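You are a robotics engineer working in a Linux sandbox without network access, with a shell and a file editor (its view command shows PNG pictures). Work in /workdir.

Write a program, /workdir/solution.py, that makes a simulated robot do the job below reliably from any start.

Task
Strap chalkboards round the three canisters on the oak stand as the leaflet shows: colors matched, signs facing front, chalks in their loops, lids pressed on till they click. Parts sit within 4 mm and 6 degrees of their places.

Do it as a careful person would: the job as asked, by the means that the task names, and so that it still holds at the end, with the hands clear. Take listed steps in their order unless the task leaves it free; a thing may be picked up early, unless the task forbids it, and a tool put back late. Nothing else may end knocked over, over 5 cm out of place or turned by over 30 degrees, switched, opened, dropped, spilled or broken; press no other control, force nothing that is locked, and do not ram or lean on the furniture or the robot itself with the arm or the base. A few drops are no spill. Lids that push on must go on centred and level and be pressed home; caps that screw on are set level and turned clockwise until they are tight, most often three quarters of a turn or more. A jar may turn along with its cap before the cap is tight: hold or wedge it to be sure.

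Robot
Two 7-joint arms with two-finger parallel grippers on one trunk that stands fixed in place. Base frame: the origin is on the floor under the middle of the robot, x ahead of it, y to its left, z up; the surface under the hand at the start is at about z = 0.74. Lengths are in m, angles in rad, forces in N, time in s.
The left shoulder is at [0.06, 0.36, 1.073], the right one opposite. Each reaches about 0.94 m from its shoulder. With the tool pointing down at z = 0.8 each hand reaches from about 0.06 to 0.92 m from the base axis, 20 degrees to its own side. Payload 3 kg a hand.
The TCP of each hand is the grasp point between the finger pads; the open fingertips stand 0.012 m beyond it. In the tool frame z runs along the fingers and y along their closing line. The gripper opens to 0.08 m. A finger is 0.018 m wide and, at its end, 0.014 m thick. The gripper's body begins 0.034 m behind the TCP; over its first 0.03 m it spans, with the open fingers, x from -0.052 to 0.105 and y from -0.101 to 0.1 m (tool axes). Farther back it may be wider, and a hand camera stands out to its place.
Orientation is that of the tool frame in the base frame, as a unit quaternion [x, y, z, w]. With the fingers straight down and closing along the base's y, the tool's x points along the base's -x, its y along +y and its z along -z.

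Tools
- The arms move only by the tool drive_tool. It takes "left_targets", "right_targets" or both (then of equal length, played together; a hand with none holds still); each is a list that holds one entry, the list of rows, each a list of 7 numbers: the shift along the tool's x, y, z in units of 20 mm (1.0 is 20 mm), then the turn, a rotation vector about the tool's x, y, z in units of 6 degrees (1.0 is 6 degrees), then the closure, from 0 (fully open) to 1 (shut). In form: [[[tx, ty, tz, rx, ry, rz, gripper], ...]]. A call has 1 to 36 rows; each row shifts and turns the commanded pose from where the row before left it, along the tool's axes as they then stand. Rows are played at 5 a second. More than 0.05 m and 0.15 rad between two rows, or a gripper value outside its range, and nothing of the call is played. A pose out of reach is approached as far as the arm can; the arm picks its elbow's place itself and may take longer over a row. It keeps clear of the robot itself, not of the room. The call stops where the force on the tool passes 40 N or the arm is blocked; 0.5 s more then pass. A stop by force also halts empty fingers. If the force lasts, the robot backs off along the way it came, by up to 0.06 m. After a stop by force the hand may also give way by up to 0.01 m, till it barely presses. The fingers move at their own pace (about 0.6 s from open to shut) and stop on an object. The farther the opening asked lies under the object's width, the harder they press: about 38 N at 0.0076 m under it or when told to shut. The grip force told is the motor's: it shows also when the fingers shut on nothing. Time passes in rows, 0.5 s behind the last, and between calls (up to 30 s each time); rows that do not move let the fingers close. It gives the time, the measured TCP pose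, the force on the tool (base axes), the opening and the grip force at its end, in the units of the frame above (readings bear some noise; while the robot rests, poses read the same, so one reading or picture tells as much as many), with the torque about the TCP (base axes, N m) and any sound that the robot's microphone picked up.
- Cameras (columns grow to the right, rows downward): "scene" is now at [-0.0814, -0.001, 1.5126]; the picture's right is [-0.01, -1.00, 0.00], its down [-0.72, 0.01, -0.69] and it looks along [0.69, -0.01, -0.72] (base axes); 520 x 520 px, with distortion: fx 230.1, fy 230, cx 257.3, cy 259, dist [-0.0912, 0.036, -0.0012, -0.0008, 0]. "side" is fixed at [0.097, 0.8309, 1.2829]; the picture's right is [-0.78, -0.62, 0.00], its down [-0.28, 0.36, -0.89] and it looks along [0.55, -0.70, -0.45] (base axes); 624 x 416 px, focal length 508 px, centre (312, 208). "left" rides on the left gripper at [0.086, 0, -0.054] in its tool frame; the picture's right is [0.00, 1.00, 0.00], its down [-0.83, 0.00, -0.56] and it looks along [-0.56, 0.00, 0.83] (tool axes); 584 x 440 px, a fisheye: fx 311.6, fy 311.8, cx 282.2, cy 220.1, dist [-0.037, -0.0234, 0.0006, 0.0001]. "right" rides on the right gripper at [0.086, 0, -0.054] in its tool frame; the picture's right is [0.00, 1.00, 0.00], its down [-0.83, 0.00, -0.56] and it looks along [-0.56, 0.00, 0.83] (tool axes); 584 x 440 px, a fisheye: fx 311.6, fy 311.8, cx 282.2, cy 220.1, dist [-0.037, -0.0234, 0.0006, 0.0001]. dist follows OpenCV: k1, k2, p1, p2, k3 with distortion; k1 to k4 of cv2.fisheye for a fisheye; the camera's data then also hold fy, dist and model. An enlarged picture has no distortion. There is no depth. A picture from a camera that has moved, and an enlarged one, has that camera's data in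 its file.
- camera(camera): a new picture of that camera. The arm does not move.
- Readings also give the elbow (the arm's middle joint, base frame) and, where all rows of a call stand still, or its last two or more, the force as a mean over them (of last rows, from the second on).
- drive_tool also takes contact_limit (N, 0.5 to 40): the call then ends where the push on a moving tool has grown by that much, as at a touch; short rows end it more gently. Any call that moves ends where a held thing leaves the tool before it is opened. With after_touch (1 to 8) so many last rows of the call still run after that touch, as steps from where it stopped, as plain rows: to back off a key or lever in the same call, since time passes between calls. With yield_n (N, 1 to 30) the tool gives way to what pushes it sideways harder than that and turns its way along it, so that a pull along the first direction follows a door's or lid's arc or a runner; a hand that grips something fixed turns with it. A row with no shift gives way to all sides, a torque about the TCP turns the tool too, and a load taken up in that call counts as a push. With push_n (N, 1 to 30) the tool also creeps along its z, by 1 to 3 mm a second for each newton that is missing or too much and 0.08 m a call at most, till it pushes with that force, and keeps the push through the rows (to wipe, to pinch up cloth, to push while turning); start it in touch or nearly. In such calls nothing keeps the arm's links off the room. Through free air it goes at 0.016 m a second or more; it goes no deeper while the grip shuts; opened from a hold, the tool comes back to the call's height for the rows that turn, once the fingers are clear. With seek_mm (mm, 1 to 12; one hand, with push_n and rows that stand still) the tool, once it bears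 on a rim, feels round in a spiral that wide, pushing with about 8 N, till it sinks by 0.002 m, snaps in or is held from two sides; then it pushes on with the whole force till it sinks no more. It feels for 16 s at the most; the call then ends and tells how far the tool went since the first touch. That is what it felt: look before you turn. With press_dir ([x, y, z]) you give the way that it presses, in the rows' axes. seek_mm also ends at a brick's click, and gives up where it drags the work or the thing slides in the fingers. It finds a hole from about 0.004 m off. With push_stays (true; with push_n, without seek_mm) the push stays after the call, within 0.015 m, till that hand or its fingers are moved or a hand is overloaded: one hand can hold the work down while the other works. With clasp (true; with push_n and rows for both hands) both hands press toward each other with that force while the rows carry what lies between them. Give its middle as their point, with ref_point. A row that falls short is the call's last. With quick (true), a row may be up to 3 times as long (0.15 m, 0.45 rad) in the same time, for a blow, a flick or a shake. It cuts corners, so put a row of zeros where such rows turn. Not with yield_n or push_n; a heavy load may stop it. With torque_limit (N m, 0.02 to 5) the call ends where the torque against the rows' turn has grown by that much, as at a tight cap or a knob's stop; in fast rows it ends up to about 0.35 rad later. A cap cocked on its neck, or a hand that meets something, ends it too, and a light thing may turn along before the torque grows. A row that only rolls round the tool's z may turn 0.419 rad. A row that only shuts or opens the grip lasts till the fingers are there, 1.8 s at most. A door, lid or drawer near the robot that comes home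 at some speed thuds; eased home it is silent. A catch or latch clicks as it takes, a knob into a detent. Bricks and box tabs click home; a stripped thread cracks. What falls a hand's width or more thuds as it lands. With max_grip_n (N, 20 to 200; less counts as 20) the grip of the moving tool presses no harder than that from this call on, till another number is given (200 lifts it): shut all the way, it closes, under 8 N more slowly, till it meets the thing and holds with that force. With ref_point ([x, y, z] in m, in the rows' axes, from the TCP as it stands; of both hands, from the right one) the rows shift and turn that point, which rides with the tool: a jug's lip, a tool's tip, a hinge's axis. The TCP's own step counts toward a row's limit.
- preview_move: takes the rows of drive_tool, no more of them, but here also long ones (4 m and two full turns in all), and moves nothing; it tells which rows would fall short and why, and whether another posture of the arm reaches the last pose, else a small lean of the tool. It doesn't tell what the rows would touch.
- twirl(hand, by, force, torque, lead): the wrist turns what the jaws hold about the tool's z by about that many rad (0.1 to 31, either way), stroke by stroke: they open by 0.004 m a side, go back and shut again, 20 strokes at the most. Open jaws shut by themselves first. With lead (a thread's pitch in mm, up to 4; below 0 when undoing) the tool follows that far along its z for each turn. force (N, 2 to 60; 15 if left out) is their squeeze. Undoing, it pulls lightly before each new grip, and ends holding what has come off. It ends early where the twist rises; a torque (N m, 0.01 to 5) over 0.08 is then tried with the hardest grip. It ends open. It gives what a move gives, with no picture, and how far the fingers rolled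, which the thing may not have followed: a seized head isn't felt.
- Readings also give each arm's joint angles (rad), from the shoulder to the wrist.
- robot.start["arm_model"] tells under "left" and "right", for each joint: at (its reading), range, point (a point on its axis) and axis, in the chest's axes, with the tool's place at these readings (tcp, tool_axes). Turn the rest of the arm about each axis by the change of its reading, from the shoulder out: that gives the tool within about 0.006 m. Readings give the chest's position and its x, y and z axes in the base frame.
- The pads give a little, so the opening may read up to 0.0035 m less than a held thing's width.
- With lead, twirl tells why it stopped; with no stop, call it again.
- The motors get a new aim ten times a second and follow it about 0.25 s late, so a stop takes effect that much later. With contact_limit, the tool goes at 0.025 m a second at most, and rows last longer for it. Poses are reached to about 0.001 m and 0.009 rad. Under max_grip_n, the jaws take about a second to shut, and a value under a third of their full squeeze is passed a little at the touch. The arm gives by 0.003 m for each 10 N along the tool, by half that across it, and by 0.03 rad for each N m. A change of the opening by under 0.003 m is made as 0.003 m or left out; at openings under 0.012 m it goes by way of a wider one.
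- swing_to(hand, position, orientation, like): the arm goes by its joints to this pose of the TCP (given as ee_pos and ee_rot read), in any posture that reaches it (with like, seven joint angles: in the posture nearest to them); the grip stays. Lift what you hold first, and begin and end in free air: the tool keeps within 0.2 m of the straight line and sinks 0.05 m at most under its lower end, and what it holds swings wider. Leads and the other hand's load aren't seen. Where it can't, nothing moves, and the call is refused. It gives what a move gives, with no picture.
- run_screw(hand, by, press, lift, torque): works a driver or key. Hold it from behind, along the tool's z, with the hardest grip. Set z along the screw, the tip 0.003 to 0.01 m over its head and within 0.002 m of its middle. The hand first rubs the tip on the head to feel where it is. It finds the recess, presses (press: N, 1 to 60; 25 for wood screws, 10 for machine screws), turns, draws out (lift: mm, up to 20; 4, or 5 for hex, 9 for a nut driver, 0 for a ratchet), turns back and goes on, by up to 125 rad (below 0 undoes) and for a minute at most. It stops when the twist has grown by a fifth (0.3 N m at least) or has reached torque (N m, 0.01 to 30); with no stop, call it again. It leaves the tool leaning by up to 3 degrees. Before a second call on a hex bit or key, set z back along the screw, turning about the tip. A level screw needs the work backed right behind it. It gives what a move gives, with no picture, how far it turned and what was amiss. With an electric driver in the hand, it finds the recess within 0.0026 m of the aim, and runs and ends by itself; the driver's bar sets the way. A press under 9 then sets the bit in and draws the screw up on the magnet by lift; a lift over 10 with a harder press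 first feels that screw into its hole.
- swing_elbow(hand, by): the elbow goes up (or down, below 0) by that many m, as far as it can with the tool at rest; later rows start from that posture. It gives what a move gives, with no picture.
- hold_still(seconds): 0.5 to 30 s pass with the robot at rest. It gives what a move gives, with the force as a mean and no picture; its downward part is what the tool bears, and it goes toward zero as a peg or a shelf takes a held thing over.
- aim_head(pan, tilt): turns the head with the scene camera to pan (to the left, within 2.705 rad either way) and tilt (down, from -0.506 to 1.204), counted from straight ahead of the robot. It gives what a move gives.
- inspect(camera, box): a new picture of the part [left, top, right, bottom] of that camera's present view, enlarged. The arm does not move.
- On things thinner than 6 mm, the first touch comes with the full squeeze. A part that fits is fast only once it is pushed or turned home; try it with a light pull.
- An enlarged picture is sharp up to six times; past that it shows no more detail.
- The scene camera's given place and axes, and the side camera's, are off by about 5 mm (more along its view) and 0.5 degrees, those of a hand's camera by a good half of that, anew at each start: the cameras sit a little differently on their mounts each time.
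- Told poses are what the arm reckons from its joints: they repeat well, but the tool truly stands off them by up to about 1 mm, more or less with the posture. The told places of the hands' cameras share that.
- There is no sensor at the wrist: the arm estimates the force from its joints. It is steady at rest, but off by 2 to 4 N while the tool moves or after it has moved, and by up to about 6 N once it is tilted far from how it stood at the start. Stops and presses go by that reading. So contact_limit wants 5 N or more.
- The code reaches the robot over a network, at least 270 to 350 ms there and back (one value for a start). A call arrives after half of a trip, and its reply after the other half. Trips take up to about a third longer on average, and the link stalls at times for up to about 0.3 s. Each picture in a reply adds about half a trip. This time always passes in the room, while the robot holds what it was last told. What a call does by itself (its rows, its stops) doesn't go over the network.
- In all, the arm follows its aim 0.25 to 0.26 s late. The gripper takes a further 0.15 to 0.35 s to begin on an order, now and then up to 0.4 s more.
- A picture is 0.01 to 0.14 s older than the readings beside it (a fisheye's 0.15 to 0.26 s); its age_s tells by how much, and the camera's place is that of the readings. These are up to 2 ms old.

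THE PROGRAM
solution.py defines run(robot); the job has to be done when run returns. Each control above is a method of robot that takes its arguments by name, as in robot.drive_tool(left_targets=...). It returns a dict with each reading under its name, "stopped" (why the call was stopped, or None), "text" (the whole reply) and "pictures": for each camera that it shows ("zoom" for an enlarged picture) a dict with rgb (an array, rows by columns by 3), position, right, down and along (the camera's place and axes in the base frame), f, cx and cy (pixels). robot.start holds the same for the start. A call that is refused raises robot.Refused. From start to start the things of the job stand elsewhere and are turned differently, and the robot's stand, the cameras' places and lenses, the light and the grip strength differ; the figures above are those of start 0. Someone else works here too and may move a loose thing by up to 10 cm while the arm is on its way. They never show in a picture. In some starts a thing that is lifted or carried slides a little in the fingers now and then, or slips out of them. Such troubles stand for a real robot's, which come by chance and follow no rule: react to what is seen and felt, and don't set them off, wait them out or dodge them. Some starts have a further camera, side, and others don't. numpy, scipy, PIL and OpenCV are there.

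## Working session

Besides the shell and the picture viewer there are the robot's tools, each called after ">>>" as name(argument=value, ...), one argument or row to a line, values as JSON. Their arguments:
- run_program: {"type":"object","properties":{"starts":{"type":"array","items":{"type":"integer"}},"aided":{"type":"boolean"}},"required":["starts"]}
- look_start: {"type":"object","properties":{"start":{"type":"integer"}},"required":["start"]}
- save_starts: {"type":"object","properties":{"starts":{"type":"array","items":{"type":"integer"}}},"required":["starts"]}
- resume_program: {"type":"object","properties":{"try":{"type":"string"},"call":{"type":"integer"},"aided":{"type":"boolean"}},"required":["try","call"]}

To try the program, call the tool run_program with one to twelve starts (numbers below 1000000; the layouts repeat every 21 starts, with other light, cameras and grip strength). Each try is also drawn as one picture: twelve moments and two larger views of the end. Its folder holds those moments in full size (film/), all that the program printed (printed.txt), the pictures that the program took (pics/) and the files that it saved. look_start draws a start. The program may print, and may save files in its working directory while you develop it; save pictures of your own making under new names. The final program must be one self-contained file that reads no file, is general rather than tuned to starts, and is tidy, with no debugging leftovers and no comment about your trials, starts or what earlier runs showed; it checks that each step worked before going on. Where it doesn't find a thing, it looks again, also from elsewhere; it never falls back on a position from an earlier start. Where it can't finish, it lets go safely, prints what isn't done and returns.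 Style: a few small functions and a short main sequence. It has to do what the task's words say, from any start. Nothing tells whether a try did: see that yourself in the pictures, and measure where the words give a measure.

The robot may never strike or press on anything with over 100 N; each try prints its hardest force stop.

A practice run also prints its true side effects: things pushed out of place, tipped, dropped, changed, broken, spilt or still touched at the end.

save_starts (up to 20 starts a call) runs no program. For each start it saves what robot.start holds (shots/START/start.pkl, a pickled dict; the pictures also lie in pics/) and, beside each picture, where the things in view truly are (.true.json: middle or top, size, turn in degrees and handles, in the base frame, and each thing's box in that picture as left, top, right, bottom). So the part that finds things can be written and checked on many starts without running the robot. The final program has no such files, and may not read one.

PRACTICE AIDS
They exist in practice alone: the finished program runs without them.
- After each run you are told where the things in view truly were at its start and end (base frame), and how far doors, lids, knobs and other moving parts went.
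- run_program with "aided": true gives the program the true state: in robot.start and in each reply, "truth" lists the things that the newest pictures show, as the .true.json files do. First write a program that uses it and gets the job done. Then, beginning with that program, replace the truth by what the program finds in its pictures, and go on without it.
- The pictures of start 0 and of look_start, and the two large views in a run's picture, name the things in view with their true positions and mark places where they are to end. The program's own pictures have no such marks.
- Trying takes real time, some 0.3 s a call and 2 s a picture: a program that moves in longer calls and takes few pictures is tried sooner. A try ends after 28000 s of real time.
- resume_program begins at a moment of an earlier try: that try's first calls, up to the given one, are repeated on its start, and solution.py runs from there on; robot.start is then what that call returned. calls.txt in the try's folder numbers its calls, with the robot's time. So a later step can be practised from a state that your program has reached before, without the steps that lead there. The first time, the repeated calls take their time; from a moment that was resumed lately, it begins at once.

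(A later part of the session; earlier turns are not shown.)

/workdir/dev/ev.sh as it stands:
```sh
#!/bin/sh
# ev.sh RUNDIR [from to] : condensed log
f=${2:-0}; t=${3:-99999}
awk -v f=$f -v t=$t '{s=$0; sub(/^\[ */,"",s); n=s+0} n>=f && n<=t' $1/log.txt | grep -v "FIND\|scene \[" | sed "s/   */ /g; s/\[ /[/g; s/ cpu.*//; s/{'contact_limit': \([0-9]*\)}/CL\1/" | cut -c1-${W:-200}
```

>>> run_program(
  starts=[0,1,2,4,5,6,7,8,9,13,17,20],
  aided=true,
)

```text
start 0: the program ran to its end; ended at 892 s after 418 calls; force stops 0; side effects: none; picture: runs/012_start0/film.png
truly, at the start (base frame, m): oak stand middle [0.781, 0.02, 0.758], turned -93.0 degrees; green enamel canister middle [0.716, 0.286, 0.785], turned -95.0 degrees; leather strap middle [0.872, -0.291, 0.749], turned -96.0 degrees; green bordered chalkboard middle [0.555, -0.04, 0.8], turned -95.0 degrees; yellow chalk middle [0.569, -0.149, 0.776], turned -101.0 degrees; pink enamel canister middle [0.906, 0.312, 0.785], turned -89.0 degrees; leather strap middle [0.737, -0.292, 0.749], turned -77.0 degrees; pink bordered chalkboard middle [0.571, 0.169, 0.8], turned -95.0 degrees; yellow chalk middle [0.561, -0.189, 0.776], turned -101.0 degrees; blue enamel canister middle [0.589, 0.299, 0.785], turned -86.0 degrees; leather strap middle [0.703, -0.439, 0.749], turned -79.0 degrees; blue bordered chalkboard middle [0.563, 0.065, 0.8], turned -95.0 degrees; yellow chalk middle [0.554, -0.228, 0.776], turned -101.0 degrees; green knobbed lid middle [0.897, 0.445, 0.758], turned -13.0 degrees; pink knobbed lid middle [0.587, 0.438, 0.758], turned 2.0 degrees; blue knobbed lid middle [0.778, 0.443, 0.758], turned -11.0 degrees
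truly, at the end (base frame, m): oak stand middle [0.781, 0.02, 0.758], turned -93.0 degrees; green enamel canister middle [0.784, 0.136, 0.795], turned -105.0 degrees; leather strap middle [0.779, 0.127, 0.811], turned -93.0 degrees; green bordered chalkboard middle [0.731, 0.139, 0.82], turned -93.0 degrees; yellow chalk middle [0.768, -0.148, 0.836], turned -110.0 degrees; pink enamel canister middle [0.778, 0.021, 0.795], turned -138.0 degrees; leather strap middle [0.775, 0.013, 0.811], turned -93.0 degrees; pink bordered chalkboard middle [0.727, 0.023, 0.82], turned -93.0 degrees; yellow chalk middle [0.78, 0.083, 0.836], turned -43.0 degrees; blue enamel canister middle [0.771, -0.097, 0.795], turned -94.0 degrees; leather strap middle [0.767, -0.104, 0.811], turned -94.0 degrees; blue bordered chalkboard middle [0.719, -0.092, 0.82], turned -94.0 degrees; yellow chalk middle [0.776, -0.032, 0.836], turned -114.0 degrees; green knobbed lid middle [0.784, 0.136, 0.851], turned -56.0 degrees; pink knobbed lid middle [0.778, 0.021, 0.851], turned 11.0 degrees; blue knobbed lid middle [0.771, -0.097, 0.851], turned -11.0 degrees
[75 192] Setback: the left arm was stopped: stopped in row 4 (left hand): the held thing left the tool; the commanded pose is now the measured one
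[418 892] The set is complete.

start 1: the program ran to its end; ended at 966 s after 453 calls; force stops 0; side effects: none; picture: runs/012_start1/film.png
truly, at the start (base frame, m): oak stand middle [0.8, 0.019, 0.758], turned -97.0 degrees; green enamel canister middle [0.715, 0.302, 0.785], turned -92.0 degrees; leather strap middle [0.932, -0.268, 0.749], turned -121.0 degrees; green bordered chalkboard middle [0.642, -0.038, 0.8], turned -95.0 degrees; yellow chalk middle [0.578, -0.149, 0.776], turned -90.0 degrees; pink enamel canister middle [0.825, 0.293, 0.785], turned -89.0 degrees; leather strap middle [0.785, -0.307, 0.749], turned -102.0 degrees; pink bordered chalkboard middle [0.66, 0.172, 0.8], turned -95.0 degrees; yellow chalk middle [0.578, -0.189, 0.776], turned -90.0 degrees; blue enamel canister middle [0.597, 0.297, 0.785], turned -106.0 degrees; leather strap middle [0.637, -0.383, 0.749], turned -102.0 degrees; blue bordered chalkboard middle [0.651, 0.067, 0.8], turned -95.0 degrees; yellow chalk middle [0.578, -0.229, 0.776], turned -90.0 degrees; green knobbed lid middle [0.854, 0.458, 0.758], turned 11.0 degrees; pink knobbed lid middle [0.59, 0.449, 0.758], turned -6.0 degrees; blue knobbed lid middle [0.718, 0.443, 0.758], turned 17.0 degrees
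truly, at the end (base frame, m): oak stand middle [0.801, 0.018, 0.758], turned -97.0 degrees; green enamel canister middle [0.812, 0.134, 0.795], turned -135.0 degrees; leather strap middle [0.78, -0.104, 0.811], turned -97.0 degrees; green bordered chalkboard middle [0.76, 0.14, 0.82], turned -96.0 degrees; yellow chalk middle [0.807, 0.082, 0.836], turned -27.0 degrees; pink enamel canister middle [0.798, 0.02, 0.795], turned -101.0 degrees; leather strap middle [0.807, 0.127, 0.811], turned -96.0 degrees; pink bordered chalkboard middle [0.746, 0.025, 0.82], turned -97.0 degrees; yellow chalk middle [0.778, -0.149, 0.836], turned -81.0 degrees; blue enamel canister middle [0.784, -0.096, 0.795], turned -130.0 degrees; leather strap middle [0.794, 0.012, 0.811], turned -97.0 degrees; blue bordered chalkboard middle [0.733, -0.09, 0.82], turned -97.0 degrees; yellow chalk middle [0.793, -0.032, 0.836], turned -124.0 degrees; green knobbed lid middle [0.812, 0.134, 0.851], turned -37.0 degrees; pink knobbed lid middle [0.798, 0.02, 0.851], turned 9.0 degrees; blue knobbed lid middle [0.784, -0.096, 0.851], turned 28.0 degrees
[256 577] Setback: the chalkboard (blue) is not where it was set down
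[277 617] Setback: the chalkboard (blue) is not where it was set down
[364 787] Setback: the left arm was stopped: stopped in row 11 (left hand): the held thing left the tool; the commanded pose is now the measured one
[453 965] The set is complete.

start 2: the program ran to its end; ended at 835 s after 410 calls; force stops 0; side effects: none; picture: runs/012_start2/film.png
truly, at the start (base frame, m): oak stand middle [0.791, -0.169, 0.758], turned -97.0 degrees; green enamel canister middle [0.713, 0.102, 0.785], turned -86.0 degrees; leather strap middle [0.81, -0.492, 0.749], turned -93.0 degrees; green bordered chalkboard middle [0.639, -0.258, 0.8], turned -87.0 degrees; yellow chalk middle [0.551, -0.367, 0.776], turned -77.0 degrees; pink enamel canister middle [0.875, 0.105, 0.785], turned -105.0 degrees; leather strap middle [0.681, -0.46, 0.749], turned -97.0 degrees; pink bordered chalkboard middle [0.629, -0.048, 0.8], turned -87.0 degrees; yellow chalk middle [0.56, -0.406, 0.776], turned -77.0 degrees; blue enamel canister middle [0.576, 0.102, 0.785], turned -111.0 degrees; leather strap middle [0.708, -0.65, 0.749], turned -90.0 degrees; blue bordered chalkboard middle [0.634, -0.153, 0.8], turned -87.0 degrees; yellow chalk middle [0.569, -0.445, 0.776], turned -77.0 degrees; green knobbed lid middle [0.836, 0.243, 0.758], turned 97.0 degrees; pink knobbed lid middle [0.596, 0.281, 0.758], turned 78.0 degrees; blue knobbed lid middle [0.728, 0.215, 0.758], turned 8.0 degrees
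truly, at the end (base frame, m): oak stand middle [0.791, -0.169, 0.758], turned -97.0 degrees; green enamel canister middle [0.803, -0.054, 0.795], turned -98.0 degrees; leather strap middle [0.781, -0.177, 0.811], turned -97.0 degrees; green bordered chalkboard middle [0.752, -0.047, 0.82], turned -100.0 degrees; yellow chalk middle [0.795, -0.108, 0.836], turned -70.0 degrees; pink enamel canister middle [0.786, -0.169, 0.795], turned -176.0 degrees; leather strap middle [0.799, -0.063, 0.811], turned -100.0 degrees; pink bordered chalkboard middle [0.734, -0.163, 0.82], turned -97.0 degrees; yellow chalk middle [0.78, -0.223, 0.836], turned -67.0 degrees; blue enamel canister middle [0.773, -0.285, 0.795], turned -145.0 degrees; leather strap middle [0.768, -0.291, 0.811], turned -98.0 degrees; blue bordered chalkboard middle [0.721, -0.276, 0.82], turned -98.0 degrees; yellow chalk middle [0.766, -0.336, 0.836], turned -64.0 degrees; green knobbed lid middle [0.803, -0.054, 0.851], turned 103.0 degrees; pink knobbed lid middle [0.786, -0.169, 0.851], turned 62.0 degrees; blue knobbed lid middle [0.773, -0.285, 0.851], turned -30.0 degrees
[410 834] The set is complete.

start 4: the program ran to its end; ended at 793 s after 383 calls; force stops 0; side effects: none; picture: runs/012_start4/film.png
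truly, at the start (base frame, m): oak stand middle [0.776, -0.073, 0.758], turned -89.0 degrees; green enamel canister middle [0.655, 0.188, 0.785], turned -90.0 degrees; leather strap middle [0.893, -0.349, 0.749], turned -76.0 degrees; green bordered chalkboard middle [0.575, -0.136, 0.8], turned -95.0 degrees; yellow chalk middle [0.498, -0.232, 0.776], turned -93.0 degrees; pink enamel canister middle [0.778, 0.192, 0.785], turned 146.0 degrees; leather strap middle [0.726, -0.339, 0.749], turned -96.0 degrees; pink bordered chalkboard middle [0.595, 0.073, 0.8], turned -95.0 degrees; yellow chalk middle [0.496, -0.272, 0.776], turned -93.0 degrees; blue enamel canister middle [0.55, 0.212, 0.785], turned -90.0 degrees; leather strap middle [0.546, -0.442, 0.749], turned -65.0 degrees; blue bordered chalkboard middle [0.585, -0.031, 0.8], turned -95.0 degrees; yellow chalk middle [0.494, -0.312, 0.776], turned -93.0 degrees; green knobbed lid middle [0.783, 0.343, 0.758], turned 2.0 degrees; pink knobbed lid middle [0.551, 0.349, 0.758], turned 5.0 degrees; blue knobbed lid middle [0.669, 0.366, 0.758], turned -9.0 degrees
truly, at the end (base frame, m): oak stand middle [0.778, -0.073, 0.758], turned -89.0 degrees; green enamel canister middle [0.773, 0.044, 0.795], turned -118.0 degrees; leather strap middle [0.771, -0.081, 0.811], turned -90.0 degrees; green bordered chalkboard middle [0.721, 0.044, 0.82], turned -90.0 degrees; yellow chalk middle [0.776, -0.242, 0.836], turned -101.0 degrees; pink enamel canister middle [0.775, -0.073, 0.795], turned 144.0 degrees; leather strap middle [0.77, 0.037, 0.811], turned -90.0 degrees; pink bordered chalkboard middle [0.723, -0.073, 0.82], turned -90.0 degrees; yellow chalk middle [0.776, -0.126, 0.836], turned -80.0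 degrees; blue enamel canister middle [0.777, -0.188, 0.795], turned -125.0 degrees; leather strap middle [0.772, -0.197, 0.811], turned -90.0 degrees; blue bordered chalkboard middle [0.724, -0.189, 0.82], turned -90.0 degrees; yellow chalk middle [0.774, -0.008, 0.836], turned -110.0 degrees; green knobbed lid middle [0.773, 0.044, 0.851], turned 10.0 degrees; pink knobbed lid middle [0.775, -0.073, 0.851], turned 22.0 degrees; blue knobbed lid middle [0.777, -0.188, 0.851], turned -49.0 degrees
[383 793] The set is complete.

start 5: the program ran to its end; ended at 71 s after 24 calls; force stops 0; side effects: none; picture: runs/012_start5/film.png
truly, at the start (base frame, m): oak stand middle [0.803, -0.06, 0.758], turned -89.0 degrees; green enamel canister middle [0.695, 0.189, 0.785], turned -93.0 degrees; leather strap middle [0.862, -0.342, 0.749], turned -21.0 degrees; green bordered chalkboard middle [0.646, -0.138, 0.8], turned -94.0 degrees; yellow chalk middle [0.556, -0.275, 0.776], turned -85.0 degrees; pink enamel canister middle [0.806, 0.19, 0.785], turned -90.0 degrees; leather strap middle [0.713, -0.375, 0.749], turned -109.0 degrees; pink bordered chalkboard middle [0.659, 0.072, 0.8], turned -94.0 degrees; yellow chalk middle [0.559, -0.315, 0.776], turned -85.0 degrees; blue enamel canister middle [0.585, 0.188, 0.785], turned -90.0 degrees; leather strap middle [0.613, -0.506, 0.749], turned -109.0 degrees; blue bordered chalkboard middle [0.652, -0.033, 0.8], turned -94.0 degrees; yellow chalk middle [0.562, -0.355, 0.776], turned -85.0 degrees; green knobbed lid middle [0.869, 0.349, 0.758], turned 0.0 degrees; pink knobbed lid middle [0.573, 0.31, 0.758], turned 94.0 degrees; blue knobbed lid middle [0.705, 0.316, 0.758], turned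 4.0 degrees
truly, at the end (base frame, m): oak stand middle [0.803, -0.06, 0.758], turned -89.0 degrees; green enamel canister middle [0.695, 0.189, 0.785], turned -93.0 degrees; leather strap middle [0.862, -0.342, 0.749], turned -21.0 degrees; green bordered chalkboard middle [0.646, -0.138, 0.8], turned -94.0 degrees; yellow chalk middle [0.556, -0.275, 0.776], turned -85.0 degrees; pink enamel canister middle [0.806, 0.19, 0.785], turned -90.0 degrees; leather strap middle [0.713, -0.375, 0.749], turned -109.0 degrees; pink bordered chalkboard middle [0.659, 0.072, 0.8], turned -94.0 degrees; yellow chalk middle [0.559, -0.315, 0.776], turned -85.0 degrees; blue enamel canister middle [0.585, 0.188, 0.785], turned -90.0 degrees; leather strap middle [0.613, -0.506, 0.749], turned -109.0 degrees; blue bordered chalkboard middle [0.652, -0.033, 0.8], turned -94.0 degrees; yellow chalk middle [0.562, -0.355, 0.776], turned -85.0 degrees; green knobbed lid middle [0.869, 0.349, 0.758], turned 0.0 degrees; pink knobbed lid middle [0.573, 0.31, 0.758], turned 94.0 degrees; blue knobbed lid middle [0.705, 0.316, 0.758], turned 4.0 degrees
[11 40] Setback: the canister (blue) was not where it had been seen
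[17 53] Setback: the canister (blue) was not where it had been seen
[23 66] Setback: the canister (blue) was not where it had been seen
[24 71] Not done: stand, canister (green), canister (pink), canister (blue), strap (green), strap (pink), strap (blue), chalkboard (green), chalkboard (pink), chalkboard (blue), lid (green), lid (pink), lid (blue), chalk (green), chalk (pink), chalk (blue)

start 6: the program ran to its end; ended at 864 s after 413 calls; force stops 0; side effects: none; picture: runs/012_start6/film.png
truly, at the start (base frame, m): oak stand middle [0.722, -0.084, 0.758], turned -103.0 degrees; green enamel canister middle [0.657, 0.197, 0.785], turned -95.0 degrees; leather strap middle [0.905, -0.341, 0.749], turned -106.0 degrees; green bordered chalkboard middle [0.5, -0.142, 0.8], turned -90.0 degrees; yellow chalk middle [0.513, -0.239, 0.776], turned -83.0 degrees; pink enamel canister middle [0.771, 0.19, 0.785], turned -88.0 degrees; leather strap middle [0.736, -0.423, 0.749], turned -111.0 degrees; pink bordered chalkboard middle [0.499, 0.068, 0.8], turned -90.0 degrees; yellow chalk middle [0.517, -0.279, 0.776], turned -83.0 degrees; blue enamel canister middle [0.535, 0.186, 0.785], turned -90.0 degrees; leather strap middle [0.584, -0.508, 0.749], turned -58.0 degrees; blue bordered chalkboard middle [0.499, -0.037, 0.8], turned -90.0 degrees; yellow chalk middle [0.522, -0.319, 0.776], turned -83.0 degrees; green knobbed lid middle [0.835, 0.321, 0.758], turned -31.0 degrees; pink knobbed lid middle [0.537, 0.345, 0.758], turned 0.0 degrees; blue knobbed lid middle [0.665, 0.316, 0.758], turned -24.0 degrees
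truly, at the end (base frame, m): oak stand middle [0.723, -0.085, 0.758], turned -103.0 degrees; green enamel canister middle [0.746, 0.03, 0.795], turned -109.0 degrees; leather strap middle [0.689, -0.202, 0.811], turned -103.0 degrees; green bordered chalkboard middle [0.694, 0.041, 0.82], turned -103.0 degrees; yellow chalk middle [0.683, -0.246, 0.836], turned -73.0 degrees; pink enamel canister middle [0.721, -0.084, 0.795], turned -145.0 degrees; leather strap middle [0.74, 0.023, 0.811], turned -103.0 degrees; pink bordered chalkboard middle [0.67, -0.07, 0.82], turned -104.0 degrees; yellow chalk middle [0.709, -0.135, 0.836], turned -71.0 degrees; blue enamel canister middle [0.695, -0.196, 0.795], turned -125.0 degrees; leather strap middle [0.715, -0.09, 0.811], turned -104.0 degrees; blue bordered chalkboard middle [0.644, -0.182, 0.82], turned -103.0 degrees; yellow chalk middle [0.734, -0.022, 0.836], turned -53.0 degrees; green knobbed lid middle [0.746, 0.029, 0.851], turned -51.0 degrees; pink knobbed lid middle [0.721, -0.084, 0.851], turned 1.0 degrees; blue knobbed lid middle [0.695, -0.196, 0.851], turned -16.0 degrees
[70 177] Setback: the canister (pink) is not where it was seen
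[262 573] Setback: the left arm was stopped: stopped in row 7 (left hand): the held thing left the tool; the commanded pose is now the measured one
[300 647] Setback: the left arm was stopped: stopped in row 5 (left hand): the held thing left the tool; the commanded pose is now the measured one
[413 864] The set is complete.

start 7: the program ran to its end; ended at 897 s after 418 calls; force stops 0; side effects: none; picture: runs/012_start7/film.png
truly, at the start (base frame, m): oak stand middle [0.823, 0.036, 0.758], turned -87.0 degrees; green enamel canister middle [0.694, 0.29, 0.785], turned -87.0 degrees; leather strap middle [0.842, -0.3, 0.749], turned -76.0 degrees; green bordered chalkboard middle [0.602, -0.037, 0.8], turned -97.0 degrees; yellow chalk middle [0.578, -0.173, 0.776], turned -109.0 degrees; pink enamel canister middle [0.841, 0.29, 0.785], turned -98.0 degrees; leather strap middle [0.687, -0.243, 0.749], turned -94.0 degrees; pink bordered chalkboard middle [0.627, 0.171, 0.8], turned -97.0 degrees; yellow chalk middle [0.565, -0.211, 0.776], turned -109.0 degrees; blue enamel canister middle [0.576, 0.304, 0.785], turned -93.0 degrees; leather strap middle [0.637, -0.441, 0.749], turned -78.0 degrees; blue bordered chalkboard middle [0.614, 0.067, 0.8], turned -97.0 degrees; yellow chalk middle [0.552, -0.249, 0.776], turned -109.0 degrees; green knobbed lid middle [0.902, 0.413, 0.758], turned 1.0 degrees; pink knobbed lid middle [0.598, 0.442, 0.758], turned 5.0 degrees; blue knobbed lid middle [0.741, 0.416, 0.758], turned -15.0 degrees
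truly, at the end (base frame, m): oak stand middle [0.824, 0.036, 0.758], turned -87.0 degrees; green enamel canister middle [0.813, 0.151, 0.795], turned -120.0 degrees; leather strap middle [0.809, 0.143, 0.811], turned -87.0 degrees; green bordered chalkboard middle [0.76, 0.149, 0.82], turned -87.0 degrees; yellow chalk middle [0.816, 0.098, 0.836], turned -49.0 degrees; pink enamel canister middle [0.821, 0.035, 0.795], turned -112.0 degrees; leather strap middle [0.817, 0.027, 0.811], turned -86.0 degrees; pink bordered chalkboard middle [0.768, 0.03, 0.82], turned -86.0 degrees; yellow chalk middle [0.829, -0.133, 0.836], turned -149.0 degrees; blue enamel canister middle [0.828, -0.081, 0.795], turned -127.0 degrees; leather strap middle [0.824, -0.089, 0.811], turned -88.0 degrees; blue bordered chalkboard middle [0.776, -0.083, 0.82], turned -88.0 degrees; yellow chalk middle [0.824, -0.018, 0.836], turned -142.0 degrees; green knobbed lid middle [0.813, 0.151, 0.851], turned -64.0 degrees; pink knobbed lid middle [0.821, 0.035, 0.851], turned 19.0 degrees; blue knobbed lid middle [0.828, -0.081, 0.851], turned -144.0 degrees
[418 896] The set is complete.

start 8: the program ran to its end; ended at 851 s after 422 calls; force stops 0; side effects: none; picture: runs/012_start8/film.png
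truly, at the start (base frame, m): oak stand middle [0.718, -0.19, 0.758], turned -76.0 degrees; green enamel canister middle [0.655, 0.087, 0.785], turned -86.0 degrees; leather strap middle [0.773, -0.468, 0.749], turned -103.0 degrees; green bordered chalkboard middle [0.54, -0.253, 0.8], turned -89.0 degrees; yellow chalk middle [0.527, -0.363, 0.776], turned -86.0 degrees; pink enamel canister middle [0.796, 0.102, 0.785], turned -88.0 degrees; leather strap middle [0.635, -0.463, 0.749], turned -97.0 degrees; pink bordered chalkboard middle [0.535, -0.043, 0.8], turned -89.0 degrees; yellow chalk middle [0.531, -0.403, 0.776], turned -86.0 degrees; blue enamel canister middle [0.533, 0.098, 0.785], turned -88.0 degrees; leather strap middle [0.687, -0.629, 0.749], turned -51.0 degrees; blue bordered chalkboard middle [0.538, -0.148, 0.8], turned -89.0 degrees; yellow chalk middle [0.534, -0.443, 0.776], turned -86.0 degrees; green knobbed lid middle [0.869, 0.225, 0.758], turned 23.0 degrees; pink knobbed lid middle [0.526, 0.22, 0.758], turned -20.0 degrees; blue knobbed lid middle [0.684, 0.229, 0.758], turned -26.0 degrees
truly, at the end (base frame, m): oak stand middle [0.72, -0.189, 0.758], turned -76.0 degrees; green enamel canister middle [0.688, -0.078, 0.795], turned -91.0 degrees; leather strap middle [0.744, -0.31, 0.811], turned -75.0 degrees; green bordered chalkboard middle [0.637, -0.09, 0.82], turned -76.0 degrees; yellow chalk middle [0.701, -0.128, 0.836], turned -70.0 degrees; pink enamel canister middle [0.717, -0.19, 0.795], turned -111.0 degrees; leather strap middle [0.715, -0.199, 0.811], turned -76.0 degrees; pink bordered chalkboard middle [0.666, -0.204, 0.82], turned -76.0 degrees; yellow chalk middle [0.73, -0.241, 0.836], turned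 -71.0 degrees; blue enamel canister middle [0.746, -0.302, 0.795], turned -115.0 degrees; leather strap middle [0.686, -0.086, 0.811], turned -76.0 degrees; blue bordered chalkboard middle [0.695, -0.315, 0.82], turned -75.0 degrees; yellow chalk middle [0.76, -0.352, 0.836], turned -77.0 degrees; green knobbed lid middle [0.688, -0.078, 0.851], turned -35.0 degrees; pink knobbed lid middle [0.717, -0.19, 0.851], turned -55.0 degrees; blue knobbed lid middle [0.746, -0.302, 0.851], turned -28.0 degrees
[148 318] Setback: the right arm was stopped: stopped in row 4 (right hand): the held thing left the tool; the commanded pose is now the measured one
[257 530] Setback: the chalkboard (blue) is not where it was set down
[422 850] The set is complete.

start 9: the program ran to its end; ended at 829 s after 395 calls; force stops 0; side effects: none; picture: runs/012_start9/film.png
truly, at the start (base frame, m): oak stand middle [0.69, -0.143, 0.758], turned -85.0 degrees; green enamel canister middle [0.644, 0.147, 0.785], turned -90.0 degrees; leather strap middle [0.849, -0.323, 0.749], turned -178.0 degrees; green bordered chalkboard middle [0.563, -0.194, 0.8], turned -89.0 degrees; yellow chalk middle [0.517, -0.288, 0.776], turned -94.0 degrees; pink enamel canister middle [0.795, 0.116, 0.785], turned -98.0 degrees; leather strap middle [0.698, -0.441, 0.749], turned -89.0 degrees; pink bordered chalkboard middle [0.559, 0.016, 0.8], turned -89.0 degrees; yellow chalk middle [0.514, -0.327, 0.776], turned -94.0 degrees; blue enamel canister middle [0.525, 0.147, 0.785], turned -94.0 degrees; leather strap middle [0.566, -0.539, 0.749], turned -74.0 degrees; blue bordered chalkboard middle [0.561, -0.089, 0.8], turned -89.0 degrees; yellow chalk middle [0.511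, -0.367, 0.776], turned -94.0 degrees; green knobbed lid middle [0.828, 0.283, 0.758], turned -35.0 degrees; pink knobbed lid middle [0.542, 0.27, 0.758], turned -22.0 degrees; blue knobbed lid middle [0.673, 0.302, 0.758], turned -6.0 degrees
truly, at the end (base frame, m): oak stand middle [0.691, -0.143, 0.758], turned -85.0 degrees; green enamel canister middle [0.678, -0.028, 0.795], turned -111.0 degrees; leather strap middle [0.696, -0.266, 0.811], turned -85.0 degrees; green bordered chalkboard middle [0.626, -0.031, 0.82], turned -85.0 degrees; yellow chalk middle [0.703, -0.31, 0.836], turned -94.0 degrees; pink enamel canister middle [0.686, -0.143, 0.795], turned -161.0 degrees; leather strap middle [0.675, -0.036, 0.811], turned -85.0 degrees; pink bordered chalkboard middle [0.633, -0.147, 0.82], turned -86.0 degrees; yellow chalk middle [0.689, -0.196, 0.836], turned -76.0 degrees; blue enamel canister middle [0.699, -0.259, 0.795], turned -132.0 degrees; leather strap middle [0.682, -0.151, 0.811], turned -86.0 degrees; blue bordered chalkboard middle [0.647, -0.261, 0.82], turned -85.0 degrees; yellow chalk middle [0.683, -0.08, 0.836], turned -74.0 degrees; green knobbed lid middle [0.678, -0.028, 0.851], turned -108.0 degrees; pink knobbed lid middle [0.686, -0.143, 0.851], turned -13.0 degrees; blue knobbed lid middle [0.699, -0.259, 0.851], turned -69.0 degrees
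[395 829] The set is complete.

start 13: the program ran to its end; ended at 956 s after 456 calls; force stops 0; side effects: none; picture: runs/012_start13/film.png
truly, at the start (base frame, m): oak stand middle [0.828, -0.139, 0.758], turned -85.0 degrees; green enamel canister middle [0.761, 0.148, 0.785], turned -79.0 degrees; leather strap middle [0.902, -0.429, 0.749], turned -58.0 degrees; green bordered chalkboard middle [0.659, -0.196, 0.8], turned -100.0 degrees; yellow chalk middle [0.593, -0.322, 0.776], turned -87.0 degrees; pink enamel canister middle [0.944, 0.153, 0.785], turned -90.0 degrees; leather strap middle [0.721, -0.41, 0.749], turned -97.0 degrees; pink bordered chalkboard middle [0.694, 0.011, 0.8], turned -100.0 degrees; yellow chalk middle [0.596, -0.362, 0.776], turned -87.0 degrees; blue enamel canister middle [0.617, 0.133, 0.785], turned -87.0 degrees; leather strap middle [0.716, -0.595, 0.749], turned -62.0 degrees; blue bordered chalkboard middle [0.677, -0.093, 0.8], turned -100.0 degrees; yellow chalk middle [0.598, -0.402, 0.776], turned -87.0 degrees; green knobbed lid middle [0.888, 0.303, 0.758], turned -24.0 degrees; pink knobbed lid middle [0.621, 0.256, 0.758], turned 170.0 degrees; blue knobbed lid middle [0.763, 0.268, 0.758], turned 8.0 degrees
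truly, at the end (base frame, m): oak stand middle [0.831, -0.138, 0.758], turned -85.0 degrees; green enamel canister middle [0.817, -0.023, 0.795], turned -85.0 degrees; leather strap middle [0.835, -0.262, 0.811], turned -86.0 degrees; green bordered chalkboard middle [0.766, -0.025, 0.82], turned -85.0 degrees; yellow chalk middle [0.823, -0.074, 0.836], turned -116.0 degrees; pink enamel canister middle [0.828, -0.138, 0.795], turned -108.0 degrees; leather strap middle [0.815, -0.03, 0.811], turned -85.0 degrees; pink bordered chalkboard middle [0.777, -0.146, 0.82], turned -81.0 degrees; yellow chalk middle [0.838, -0.19, 0.836], turned -108.0 degrees; blue enamel canister middle [0.838, -0.253, 0.795], turned -101.0 degrees; leather strap middle [0.826, -0.147, 0.811], turned -81.0 degrees; blue bordered chalkboard middle [0.786, -0.257, 0.82], turned -86.0 degrees; yellow chalk middle [0.842, -0.306, 0.836], turned -112.0 degrees; green knobbed lid middle [0.817, -0.023, 0.851], turned -37.0 degrees; pink knobbed lid middle [0.828, -0.138, 0.851], turned 169.0 degrees; blue knobbed lid middle [0.838, -0.253, 0.851], turned -65.0 degrees
[157 368] Setback: the strap (blue) is not where it was seen
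[228 502] Setback: the chalkboard (green) is not where it was set down
[456 956] The set is complete.

start 17: the program ran to its end; ended at 349 s after 158 calls; force stops 0; side effects: none; picture: runs/012_start17/film.png
truly, at the start (base frame, m): oak stand middle [0.752, -0.135, 0.758], turned 73.0 degrees; green enamel canister middle [0.695, 0.126, 0.785], turned -85.0 degrees; leather strap middle [0.841, -0.41, 0.749], turned -106.0 degrees; green bordered chalkboard middle [0.568, -0.197, 0.8], turned -85.0 degrees; yellow chalk middle [0.574, -0.343, 0.776], turned -89.0 degrees; pink enamel canister middle [0.92, 0.148, 0.785], turned -109.0 degrees; leather strap middle [0.7, -0.413, 0.749], turned -96.0 degrees; pink bordered chalkboard middle [0.551, 0.012, 0.8], turned -85.0 degrees; yellow chalk middle [0.575, -0.383, 0.776], turned -89.0 degrees; blue enamel canister middle [0.563, 0.138, 0.785], turned -94.0 degrees; leather strap middle [0.626, -0.57, 0.749], turned -90.0 degrees; blue bordered chalkboard middle [0.559, -0.092, 0.8], turned -85.0 degrees; yellow chalk middle [0.576, -0.423, 0.776], turned -89.0 degrees; green knobbed lid middle [0.819, 0.274, 0.758], turned 16.0 degrees; pink knobbed lid middle [0.583, 0.297, 0.758], turned -13.0 degrees; blue knobbed lid middle [0.711, 0.29, 0.758], turned 178.0 degrees
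truly, at the end (base frame, m): oak stand middle [0.75, -0.135, 0.758], turned 72.0 degrees; green enamel canister middle [0.695, 0.126, 0.785], turned -85.0 degrees; leather strap middle [0.846, -0.4, 0.749], turned -104.0 degrees; green bordered chalkboard middle [0.568, -0.197, 0.8], turned -85.0 degrees; yellow chalk middle [0.574, -0.343, 0.776], turned -89.0 degrees; pink enamel canister middle [0.92, 0.148, 0.785], turned -109.0 degrees; leather strap middle [0.695, -0.406, 0.749], turned -95.0 degrees; pink bordered chalkboard middle [0.551, 0.012, 0.8], turned -85.0 degrees; yellow chalk middle [0.575, -0.383, 0.776], turned -89.0 degrees; blue enamel canister middle [0.563, 0.138, 0.785], turned -94.0 degrees; leather strap middle [0.626, -0.57, 0.749], turned -90.0 degrees; blue bordered chalkboard middle [0.559, -0.092, 0.8], turned -85.0 degrees; yellow chalk middle [0.576, -0.423, 0.776], turned -89.0 degrees; green knobbed lid middle [0.819, 0.274, 0.758], turned 16.0 degrees; pink knobbed lid middle [0.583, 0.297, 0.758], turned -13.0 degrees; blue knobbed lid middle [0.711, 0.29, 0.758], turned 178.0 degrees
[76 190] Setback: the stand would not go into its place
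[116 266] Setback: the stand would not go into its place
[157 344] Setback: the stand would not go into its place
[158 349] Not done: stand, canister (green), canister (pink), canister (blue), strap (green), strap (pink), strap (blue), chalkboard (green), chalkboard (pink), chalkboard (blue), lid (green), lid (pink), lid (blue), chalk (green), chalk (pink), chalk (blue)

start 20: the program ran to its end; ended at 890 s after 412 calls; force stops 0; side effects: none; picture: runs/012_start20/film.png
truly, at the start (base frame, m): oak stand middle [0.758, 0.024, 0.758], turned -89.0 degrees; green enamel canister middle [0.708, 0.301, 0.785], turned -74.0 degrees; leather strap middle [0.854, -0.287, 0.749], turned -58.0 degrees; green bordered chalkboard middle [0.632, -0.028, 0.8], turned -71.0 degrees; yellow chalk middle [0.567, -0.183, 0.776], turned -87.0 degrees; pink enamel canister middle [0.837, 0.307, 0.785], turned -95.0 degrees; leather strap middle [0.707, -0.275, 0.749], turned -90.0 degrees; pink bordered chalkboard middle [0.564, 0.171, 0.8], turned -71.0 degrees; yellow chalk middle [0.569, -0.223, 0.776], turned -87.0 degrees; blue enamel canister middle [0.562, 0.29, 0.785], turned -91.0 degrees; leather strap middle [0.699, -0.453, 0.749], turned -66.0 degrees; blue bordered chalkboard middle [0.598, 0.072, 0.8], turned -71.0 degrees; yellow chalk middle [0.571, -0.263, 0.776], turned -87.0 degrees; green knobbed lid middle [0.811, 0.454, 0.758], turned 14.0 degrees; pink knobbed lid middle [0.587, 0.411, 0.758], turned -9.0 degrees; blue knobbed lid middle [0.702, 0.422, 0.758], turned 0.0 degrees
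truly, at the end (base frame, m): oak stand middle [0.759, 0.024, 0.758], turned -89.0 degrees; green enamel canister middle [0.755, 0.139, 0.795], turned -79.0 degrees; leather strap middle [0.753, -0.101, 0.811], turned -89.0 degrees; green bordered chalkboard middle [0.703, 0.138, 0.82], turned -89.0 degrees; yellow chalk middle [0.756, 0.087, 0.836], turned -9.0 degrees; pink enamel canister middle [0.755, 0.024, 0.795], turned -144.0 degrees; leather strap middle [0.752, 0.131, 0.811], turned -89.0 degrees; pink bordered chalkboard middle [0.702, 0.023, 0.82], turned -90.0 degrees; yellow chalk middle [0.758, -0.146, 0.836], turned -79.0 degrees; blue enamel canister middle [0.756, -0.092, 0.795], turned -123.0 degrees; leather strap middle [0.75, 0.016, 0.811], turned -90.0 degrees; blue bordered chalkboard middle [0.705, -0.093, 0.82], turned -89.0 degrees; yellow chalk middle [0.754, -0.029, 0.836], turned -80.0 degrees; green knobbed lid middle [0.755, 0.139, 0.851], turned -12.0 degrees; pink knobbed lid middle [0.755, 0.024, 0.851], turned -25.0 degrees; blue knobbed lid middle [0.756, -0.092, 0.851], turned 17.0 degrees
[164 371] Setback: the right arm fell short
[175 392] Setback: the strap (pink) would not go into its place
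[412 890] The set is complete.
```

```bash
cd /workdir && cp solution.py dev/solution_run012_debug.py
grep -v "^\[.*fit#" runs/012_start5/log.txt | head -30 | cut -c1-220; grep "fit#" runs/012_start5/log.txt | head -8 | cut -c1-200; W=200 dev/ev.sh runs/012_start17 40 78 | cut -c1-200
```

```text
[  5    6.6]    drive l 15 [ 299.6  699.3 1098.2] F [ 0.3 -0.5  1. ] gap 79.9 [-0.3 -0.5 -0.6  2.4 -0.3  1.2 -0.7]   
[  6   10.0]    drive r 13 [ 299.6 -699.2 1097.4] F [0.5 1.2 0.3] gap 79.9 [-0.3 -0.5 -0.6  2.4 -0.3  1.2 -0.7]   
[  9   10.0] FIND stand True [809.34 -66.68 739.77  -0.24   0.24 -89.7 ] cpu 5.9
[  9   10.0] FIND canister (green) True [702.17 182.13 739.88   0.02  -0.06  13.22] cpu 0.3
[  9   10.0] FIND canister (pink) True [813.54 182.65 739.86   0.07   0.03  11.62] cpu 0.2
[  9   10.0] FIND canister (blue) True [591.93 182.25 739.78  -0.06  -0.11  15.34] cpu 0.4
[  9   10.0] FIND strap (green) True [ 621.61 -504.59  739.99   -0.02   -0.04 -108.98] cpu 3.5
[  9   10.0] FIND strap (pink) True [ 722.75 -374.35  740.      0.05   -0.03 -109.3 ] cpu 3.2
[  9   10.0] FIND strap (blue) True [ 860.48 -342.16  740.05   -0.02   -0.08  -21.46] cpu 3.1
[  9   10.0] FIND chalkboard (green) True [ 647.17 -143.17  799.96    0.07   -0.09  -93.75] cpu 1.8
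[  9   10.0] FIND chalkboard (pink) True [661.69  66.02 799.94   0.1   -0.14 -94.11] cpu 2.4
[  9   10.0] FIND chalkboard (blue) True [654.35 -38.53 799.97   0.09  -0.1  -94.03] cpu 1.7
[  9   10.0] FIND lid (green) True [877.2  341.15 740.02  -0.     0.02  19.6 ] cpu 0.1
[  9   10.0] FIND lid (pink) True [580.59 303.78 739.97  -0.02   0.02  24.77] cpu 0.3
[  9   10.0] FIND lid (blue) True [712.13 308.96 739.98  -0.01   0.02  21.28] cpu 0.2
[  9   10.0] FIND chalk (green) True [ 559.1  -279.63  744.98    0.01   -0.    -23.69] cpu 0.5
[  9   10.0] FIND chalk (pink) True [ 562.34 -319.53  744.97   -0.     -0.    -26.48] cpu 0.5
[  9   10.0] FIND chalk (blue) True [ 565.14 -359.28  744.98    0.     -0.    -29.19] cpu 0.5
[  9   10.0] SURVEY sts:809,-67,-90 cag:702,182,13 cap:814,183,12 cab:592,182,15 stg:622,-505,-109 stp:723,-374,-109 stb:860,-342,-21 chg:647,-143,-94 chp:662,66,-94 chb:654,-39,-94 lig:877,341,20 lip:581,304,25 lib:712,
[ 10   40.4]    drive l 18 [518.4 192.3 907.1] F [ 0.5 -1.2  1.9] gap 79.9 [ 0.1  0.   0.2  2.6 -0.2  0.3  0.4]   
[ 11   40.4] FIND canister (blue) False None cpu 0.3
[ 11   40.4] TRUTH [('oak stand', [0.803, -0.06, 0.758], [0.74, 0.776]), ('green enamel c', [0.695, 0.189, 0.785], [0.74, 0.83]), ('leather strap', [0.862, -0.342, 0.749], [0.74, 0.758]), ('green bordered', [0.646, -0.13
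[ 11   40.4] PRINT Setback: the canister (blue) was not where it had been seen
[ 12   45.5]    drive l 18 [ 299.3  699.8 1097.1] F [ 1.  -0.3  0.9] gap 79.9 [-0.4 -0.5 -0.5  2.4 -0.3  1.2 -0.7]   
[ 15   45.5] FIND canister (blue) True [591.92 182.24 739.78  -0.05  -0.12  15.34] cpu 0.4
[ 15   45.5] SURVEY sts:809,-67,-90 cag:702,182,13 cap:814,183,12 cab:592,182,15 stg:622,-505,-109 stp:723,-374,-109 stb:860,-342,-21 chg:647,-143,-94 chp:662,66,-94 chb:654,-39,-94 lig:877,341,20 lip:581,304,25 lib:712,
[ 16   53.0]    drive l 18 [516.9 192.8 906.6] F [ 2.2 -0.9  0.1] gap 79.9 [ 0.1  0.   0.3  2.6 -0.2  0.3  0.4]   
[ 17   53.0] FIND canister (blue) False None cpu 0.3
[ 17   53.0] TRUTH [('oak stand', [0.803, -0.06, 0.758], [0.74, 0.776]), ('green enamel c', [0.695, 0.189, 0.785], [0.74, 0.83]), ('leather strap', [0.862, -0.342, 0.749], [0.74, 0.758]), ('green bordered', [0.646, -0.13
[ 17   53.0] PRINT Setback: the canister (blue) was not where it had been seen
[ 11   40.4]  fit#79 canister (blue) left [11] share 0.45 moved [ 3.71  0.16 -2.76  0.17  0.47 -0.1 ] at [583.54 185.96 737.24   0.2    0.46  -7.47]
[ 11   40.4]  fit#80 canister (blue) left [11] share 0.09 moved [-0.9  -0.28  0.38  0.1  -0.02  0.01] at [626.92 194.06 740.38   0.1   -0.02  -3.43]
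[ 17   53.0]  fit#100 canister (blue) left [17] share 0.44 moved [ 3.62  0.24 -2.69  0.14  0.47 -0.08] at [583.45 186.02 737.31   0.18   0.46  -7.69]
[ 17   53.0]  fit#101 canister (blue) left [17] share 0.11 moved [-1.05 -0.44  0.36  0.1   0.05 -0.  ] at [626.75 193.9  740.36   0.1    0.05  -3.65]
[ 23   66.0]  fit#121 canister (blue) left [23] share 0.44 moved [ 3.4   0.16 -2.57  0.18  0.56 -0.12] at [583.22 185.99 737.43   0.21   0.55  -7.89]
[42 101.8] SURVEY sts:753,-136,73 cag:696,126,9 cap:922,147,8 cab:564,137,-16 stg:847,-404,-105 stp:705,-406,-96 stb:630,-563,-90 chg:565,-198,-85 chp:548,11,-86 chb:557,-93,-86 lig:820,274,17 lip:584
[42 101.8] PLAN_PART stand cost 1.5 right (8, 0) on None goal [752.63 -535.8 739.81 0.2 -0.09 -107.17]
[43 132.9] drive r 23 [699.9 -119.2 831.5] F [1.6 -1.4 2.1] gap 20.5 [0.2 0.7 0.2 1.7 -0.2 0.8 -0.8] 
[44 132.9] fit#170 stand right [44] share 1.00 moved [-1.3 0.27 -0.4 0.02 0.33 -0.02] at [751.99 -136.96 739.52 -0.27 0.12 72.8 ]
[45 134.6] drive r 1 [698.5 -120.8 796.1] F [2. -0.6 1.3] gap 20.5 
[46 136.6] drive r 6 [699.1 -120.9 771.3] F [1.6 -0.7 4.3] gap 20.5 CL7 
[47 138.9] drive r 5 [699.1 -120.8 771.5] F [-1.1 -2.3 5.3] gap 7.9 
[48 140.7] drive r 5 [698. -120.5 814.3] F [2.1 -2. -3.7] gap 7.9 
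[49 148.0] drive r 31 [806.1 -551.9 796.9] F [1.1 -0.1 -2.8] gap 7.9 [-0. 1.1 -0.4 1.1 0.4 1. 1.5] 
[50 148.0] fit#171 stand right [50] share 0.70 moved [-1.32 -0.43 -0.34 -0.17 -0.1 0.07] at [751.91 -537.33 764.74 0.32 -0.64 -106.9 ]
[50 148.0] fit#172 stand right [50] share 0.70 moved [-1.39 -0.42 -2.83 -0.39 -0.11 0.08] at [752.01 -537.42 765.01 0.47 -0.86 -106.91]
[50 148.0] fit#173 stand right [50] share 0.73 moved [-0.11 -0.54 -3.11 0.05 -1.11 0.43] at [751.91 -536.39 761.73 -0.77 -1.14 -107.27]
[50 148.0] fit#174 stand right [50] share 0.71 moved [0.05 -0.41 -1.61 0.03 0.84 0.45] at [752.5 -534.99 756.2 1.05 0.2 -107.27]
[50 148.0] MEASURE_IN_HAND stand change [-1.32 -0.43 -0.34 -0.17 -0.1 0.07]
[51 150.6] drive r 5 [806.1 -551.7 786.9] F [0.7 -0.9 -3.7] gap 7.9 CL7 STOP row 5 (right hand): the force on the tool changed by as much as 
[51 150.6] LOWER False off [-0.85 -0.9 15.35]
[52 152.1] drive r 3 [806.6 -550.2 796.1] F [0.9 -0.1 -3.9] gap 7.9 
[53 152.1] fit#175 stand right [53] share 0.90 moved [-1.62 1.1 -0.49 0.35 0.89 -0.1 ] at [753.05 -536.81 764.65 0.78 0.03 -107.22]
[53 152.1] MEASURE_IN_HAND stand change [-1.62 1.1 -0.49 0.35 0.89 -0.1 ]
[54 154.5] drive r 5 [806.8 -550.3 787.5] F [-0.3 0.1 -4. ] gap 7.9 CL7 STOP row 5 (right hand): the force on the tool changed by as much as 
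[54 154.5] LOWER False off [0.42 -1.36 16.47]
[55 156.1] drive r 3 [806.3 -549.2 796.5] F [0.4 0.2 -4.6] gap 7.9 
[56 156.1] fit#176 stand right [56] share 0.91 moved [-0.2 -1.22 0.5 -0.44 1.43 0.07] at [752.08 -535.66 763.61 1.62 -0.72 -107.25]
[56 156.1] MEASURE_IN_HAND stand change [-0.2 -1.22 0.5 -0.44 1.43 0.07]
[57 158.3] drive r 5 [806.9 -547.5 789.3] F [-0.2 -0.4 -1.4] gap 7.9 CL7 STOP row 4 (right hand): the force on the tool changed by as much as 
[57 158.3] LOWER False off [-1.18 0.06 17.78]
[58 159.5] drive r 2 [807.7 -550.2 797.2] F [1.6 -0.4 -1.1] gap 7.9 
[59 159.5] fit#177 stand right [59] share 0.87 moved [-0.14 -0.21 0.27 0.2 0.38 0.15] at [752.72 -536.85 764.85 0.64 -0.28 -107.27]
[59 159.5] MEASURE_IN_HAND stand change [-0.14 -0.21 0.27 0.2 0.38 0.15]
[60 161.9] drive r 5 [807.4 -550.6 787.8] F [1. 0.1 -0.2] gap 7.9 CL7 STOP row 5 (right hand): the force on the tool changed by as much as 
[60 161.9] LOWER False off [0.01 -0.07 16.01]
[61 163.5] drive r 3 [807.6 -548.6 797.2] F [1.8 -1.5 -3.7] gap 7.9 
[62 163.5] fit#178 stand right [62] share 0.86 moved [-0.16 0.02 0.15 0.06 1.19 -0.04] at [752.62 -535.39 764.68 0.65 -0.33 -107.31]
[62 163.5] MEASURE_IN_HAND stand change [-0.16 0.02 0.15 0.06 1.19 -0.04]
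[63 165.8] drive r 5 [808. -549. 789.] F [1.3 -1.9 -3.4] gap 7.9 CL7 STOP row 4 (right hand): the force on the tool changed by as much as 
[63 165.8] LOWER False off [-0.84 0.13 17.07]
[64 167.2] drive r 2 [808.1 -548.3 796.9] F [0.9 -1. -2.9] gap 7.9 
[65 167.2] fit#179 stand right [65] share 0.83 moved [-0.17 0.1 0.17 0.04 0.46 0.08] at [753.06 -535.9 764.18 0.38 -0.63 -106.89]
[65 167.2] MEASURE_IN_HAND stand change [-0.17 0.1 0.17 0.04 0.46 0.08]
[66 169.4] drive r 5 [807.5 -548.4 788.7] F [0.2 -0.5 -3. ] gap 7.9 CL7 STOP row 4 (right hand): the force on the tool changed by as much as 
[66 169.4] LOWER False off [0.62 -0.06 16.62]
[67 171.2] drive r 5 [807.8 -547.7 833.5] F [1.2 0.6 -3.3] gap 7.9 
[68 178.6] drive r 32 [697.5 -120.2 792.3] F [1.9 -0.4 -2.5] gap 7.9 [0.2 0.8 0.2 1.7 -0.3 0.7 -0.7] 
[69 179.6] drive r 1 [699. -120.7 795.8] F [2.5 -1.6 -3.4] gap 7.9 
[70 179.6] fit#180 stand right [70] share 0.89 moved [-1.21 -0.44 0.36 -0.37 5.02 -0.03] at [752.53 -138.25 763.4 -3.38 4.95 73.29]
[70 179.6] MEASURE_IN_HAND stand change [-1.21 -0.44 0.36 -0.37 5.02 -0.03]
[71 182.1] drive r 5 [698. -122.6 775.4] F [1.1 -0.8 -4.3] gap 7.9 CL7 
[72 183.1] drive r 1 [698. -122.6 775.5] F [1.2 -0.8 -4.3] gap 7.9 CL7 
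[73 184.1] drive r 1 [697.5 -121.5 775.4] F [2.3 -0.9 -3.1] gap 7.9 CL7 
[74 185.5] drive r 3 [697.5 -121.1 772.2] F [2.6 0.7 2.4] gap 7.9 CL6 
[74 185.5] LOWER True off [-0.04 0.61 0.65]
[75 188.4] drive r 5 [697.3 -121.2 772.2] F [1. -0.4 1.5] gap 19.8 
[76 190.4] drive r 5 [697.7 -122. 825.3] F [2.4 -1.2 1.5] gap 19.8 
[76 190.4] TRUTH [('oak stand', [0.752, -0.135, 0.758], [0.74, 0.776]), ('green enamel c', [0.695, 0.126, 0.785], [0.74, 0.83]), ('leather strap', [0.841, -0.408, 0.749], [0.74, 0.758]), ('green borde
[76 190.4] PRINT Setback: the stand would not go into its place
[77 195.8] drive r 23 [300.8 -700.5 1098.9] F [1.4 -0.4 1.9] gap 19.8 [-0.7 -0.4 -0.2 2.4 -0.1 1.1 -0.9] 
[78 197.4] SWING right [-0.32 -0.51 -0.57 2.43 -0.29 1.17 -0.71] 
```

>>> look_start(
  start=17,
)

```text
t: 0.0
left_ee_pos: [0.4818, 0.0578, 1.0443]
left_ee_rot: [0.0, 1.0, 0.0, 0.0]
left_contact_force: [0.0, 0.0, 0.0]
left_torque: [0.0, 0.0, 0.0]
left_finger_gap: 0.0799
left_grip_force: 0.0
left_joint angles: [0.513, -0.056, 0.108, 2.208, 0.007, 0.99, 0.616]
left_elbow: [0.111, 0.3211, 1.393]
right_ee_pos: [0.4153, -0.317, 1.0663]
right_ee_rot: [0.0, 1.0, 0.0, 0.0]
right_contact_force: [0.0, 0.0, 0.0]
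right_torque: [0.0, 0.0, 0.0]
right_finger_gap: 0.0799
right_grip_force: 0.0
right_joint angles: [0.035, -0.593, 0.079, 2.653, 0.051, 1.082, 0.079]
right_elbow: [-0.0491, -0.357, 1.381]
chest position: [0.0, -0.0, 1.0729]
chest axes: [[1.0, 0.0, 0.0], [0.0, 1.0, 0.0], [0.0, 0.0, 1.0]]
head pan, tilt: [-0.094, 0.681]
pictures: runs/013_start17/pics/000_scene.png, runs/013_start17/pics/000_right.png, runs/013_start17/pics/000_left.png, runs/013_start17/pics/000_side.png
```

```bash
cd /workdir && python3 dev/show.py runs/012_start5 79 -k -c 2 -s 600; cp /tmp/a.png /tmp/b.png
```

```text
(no output)
```

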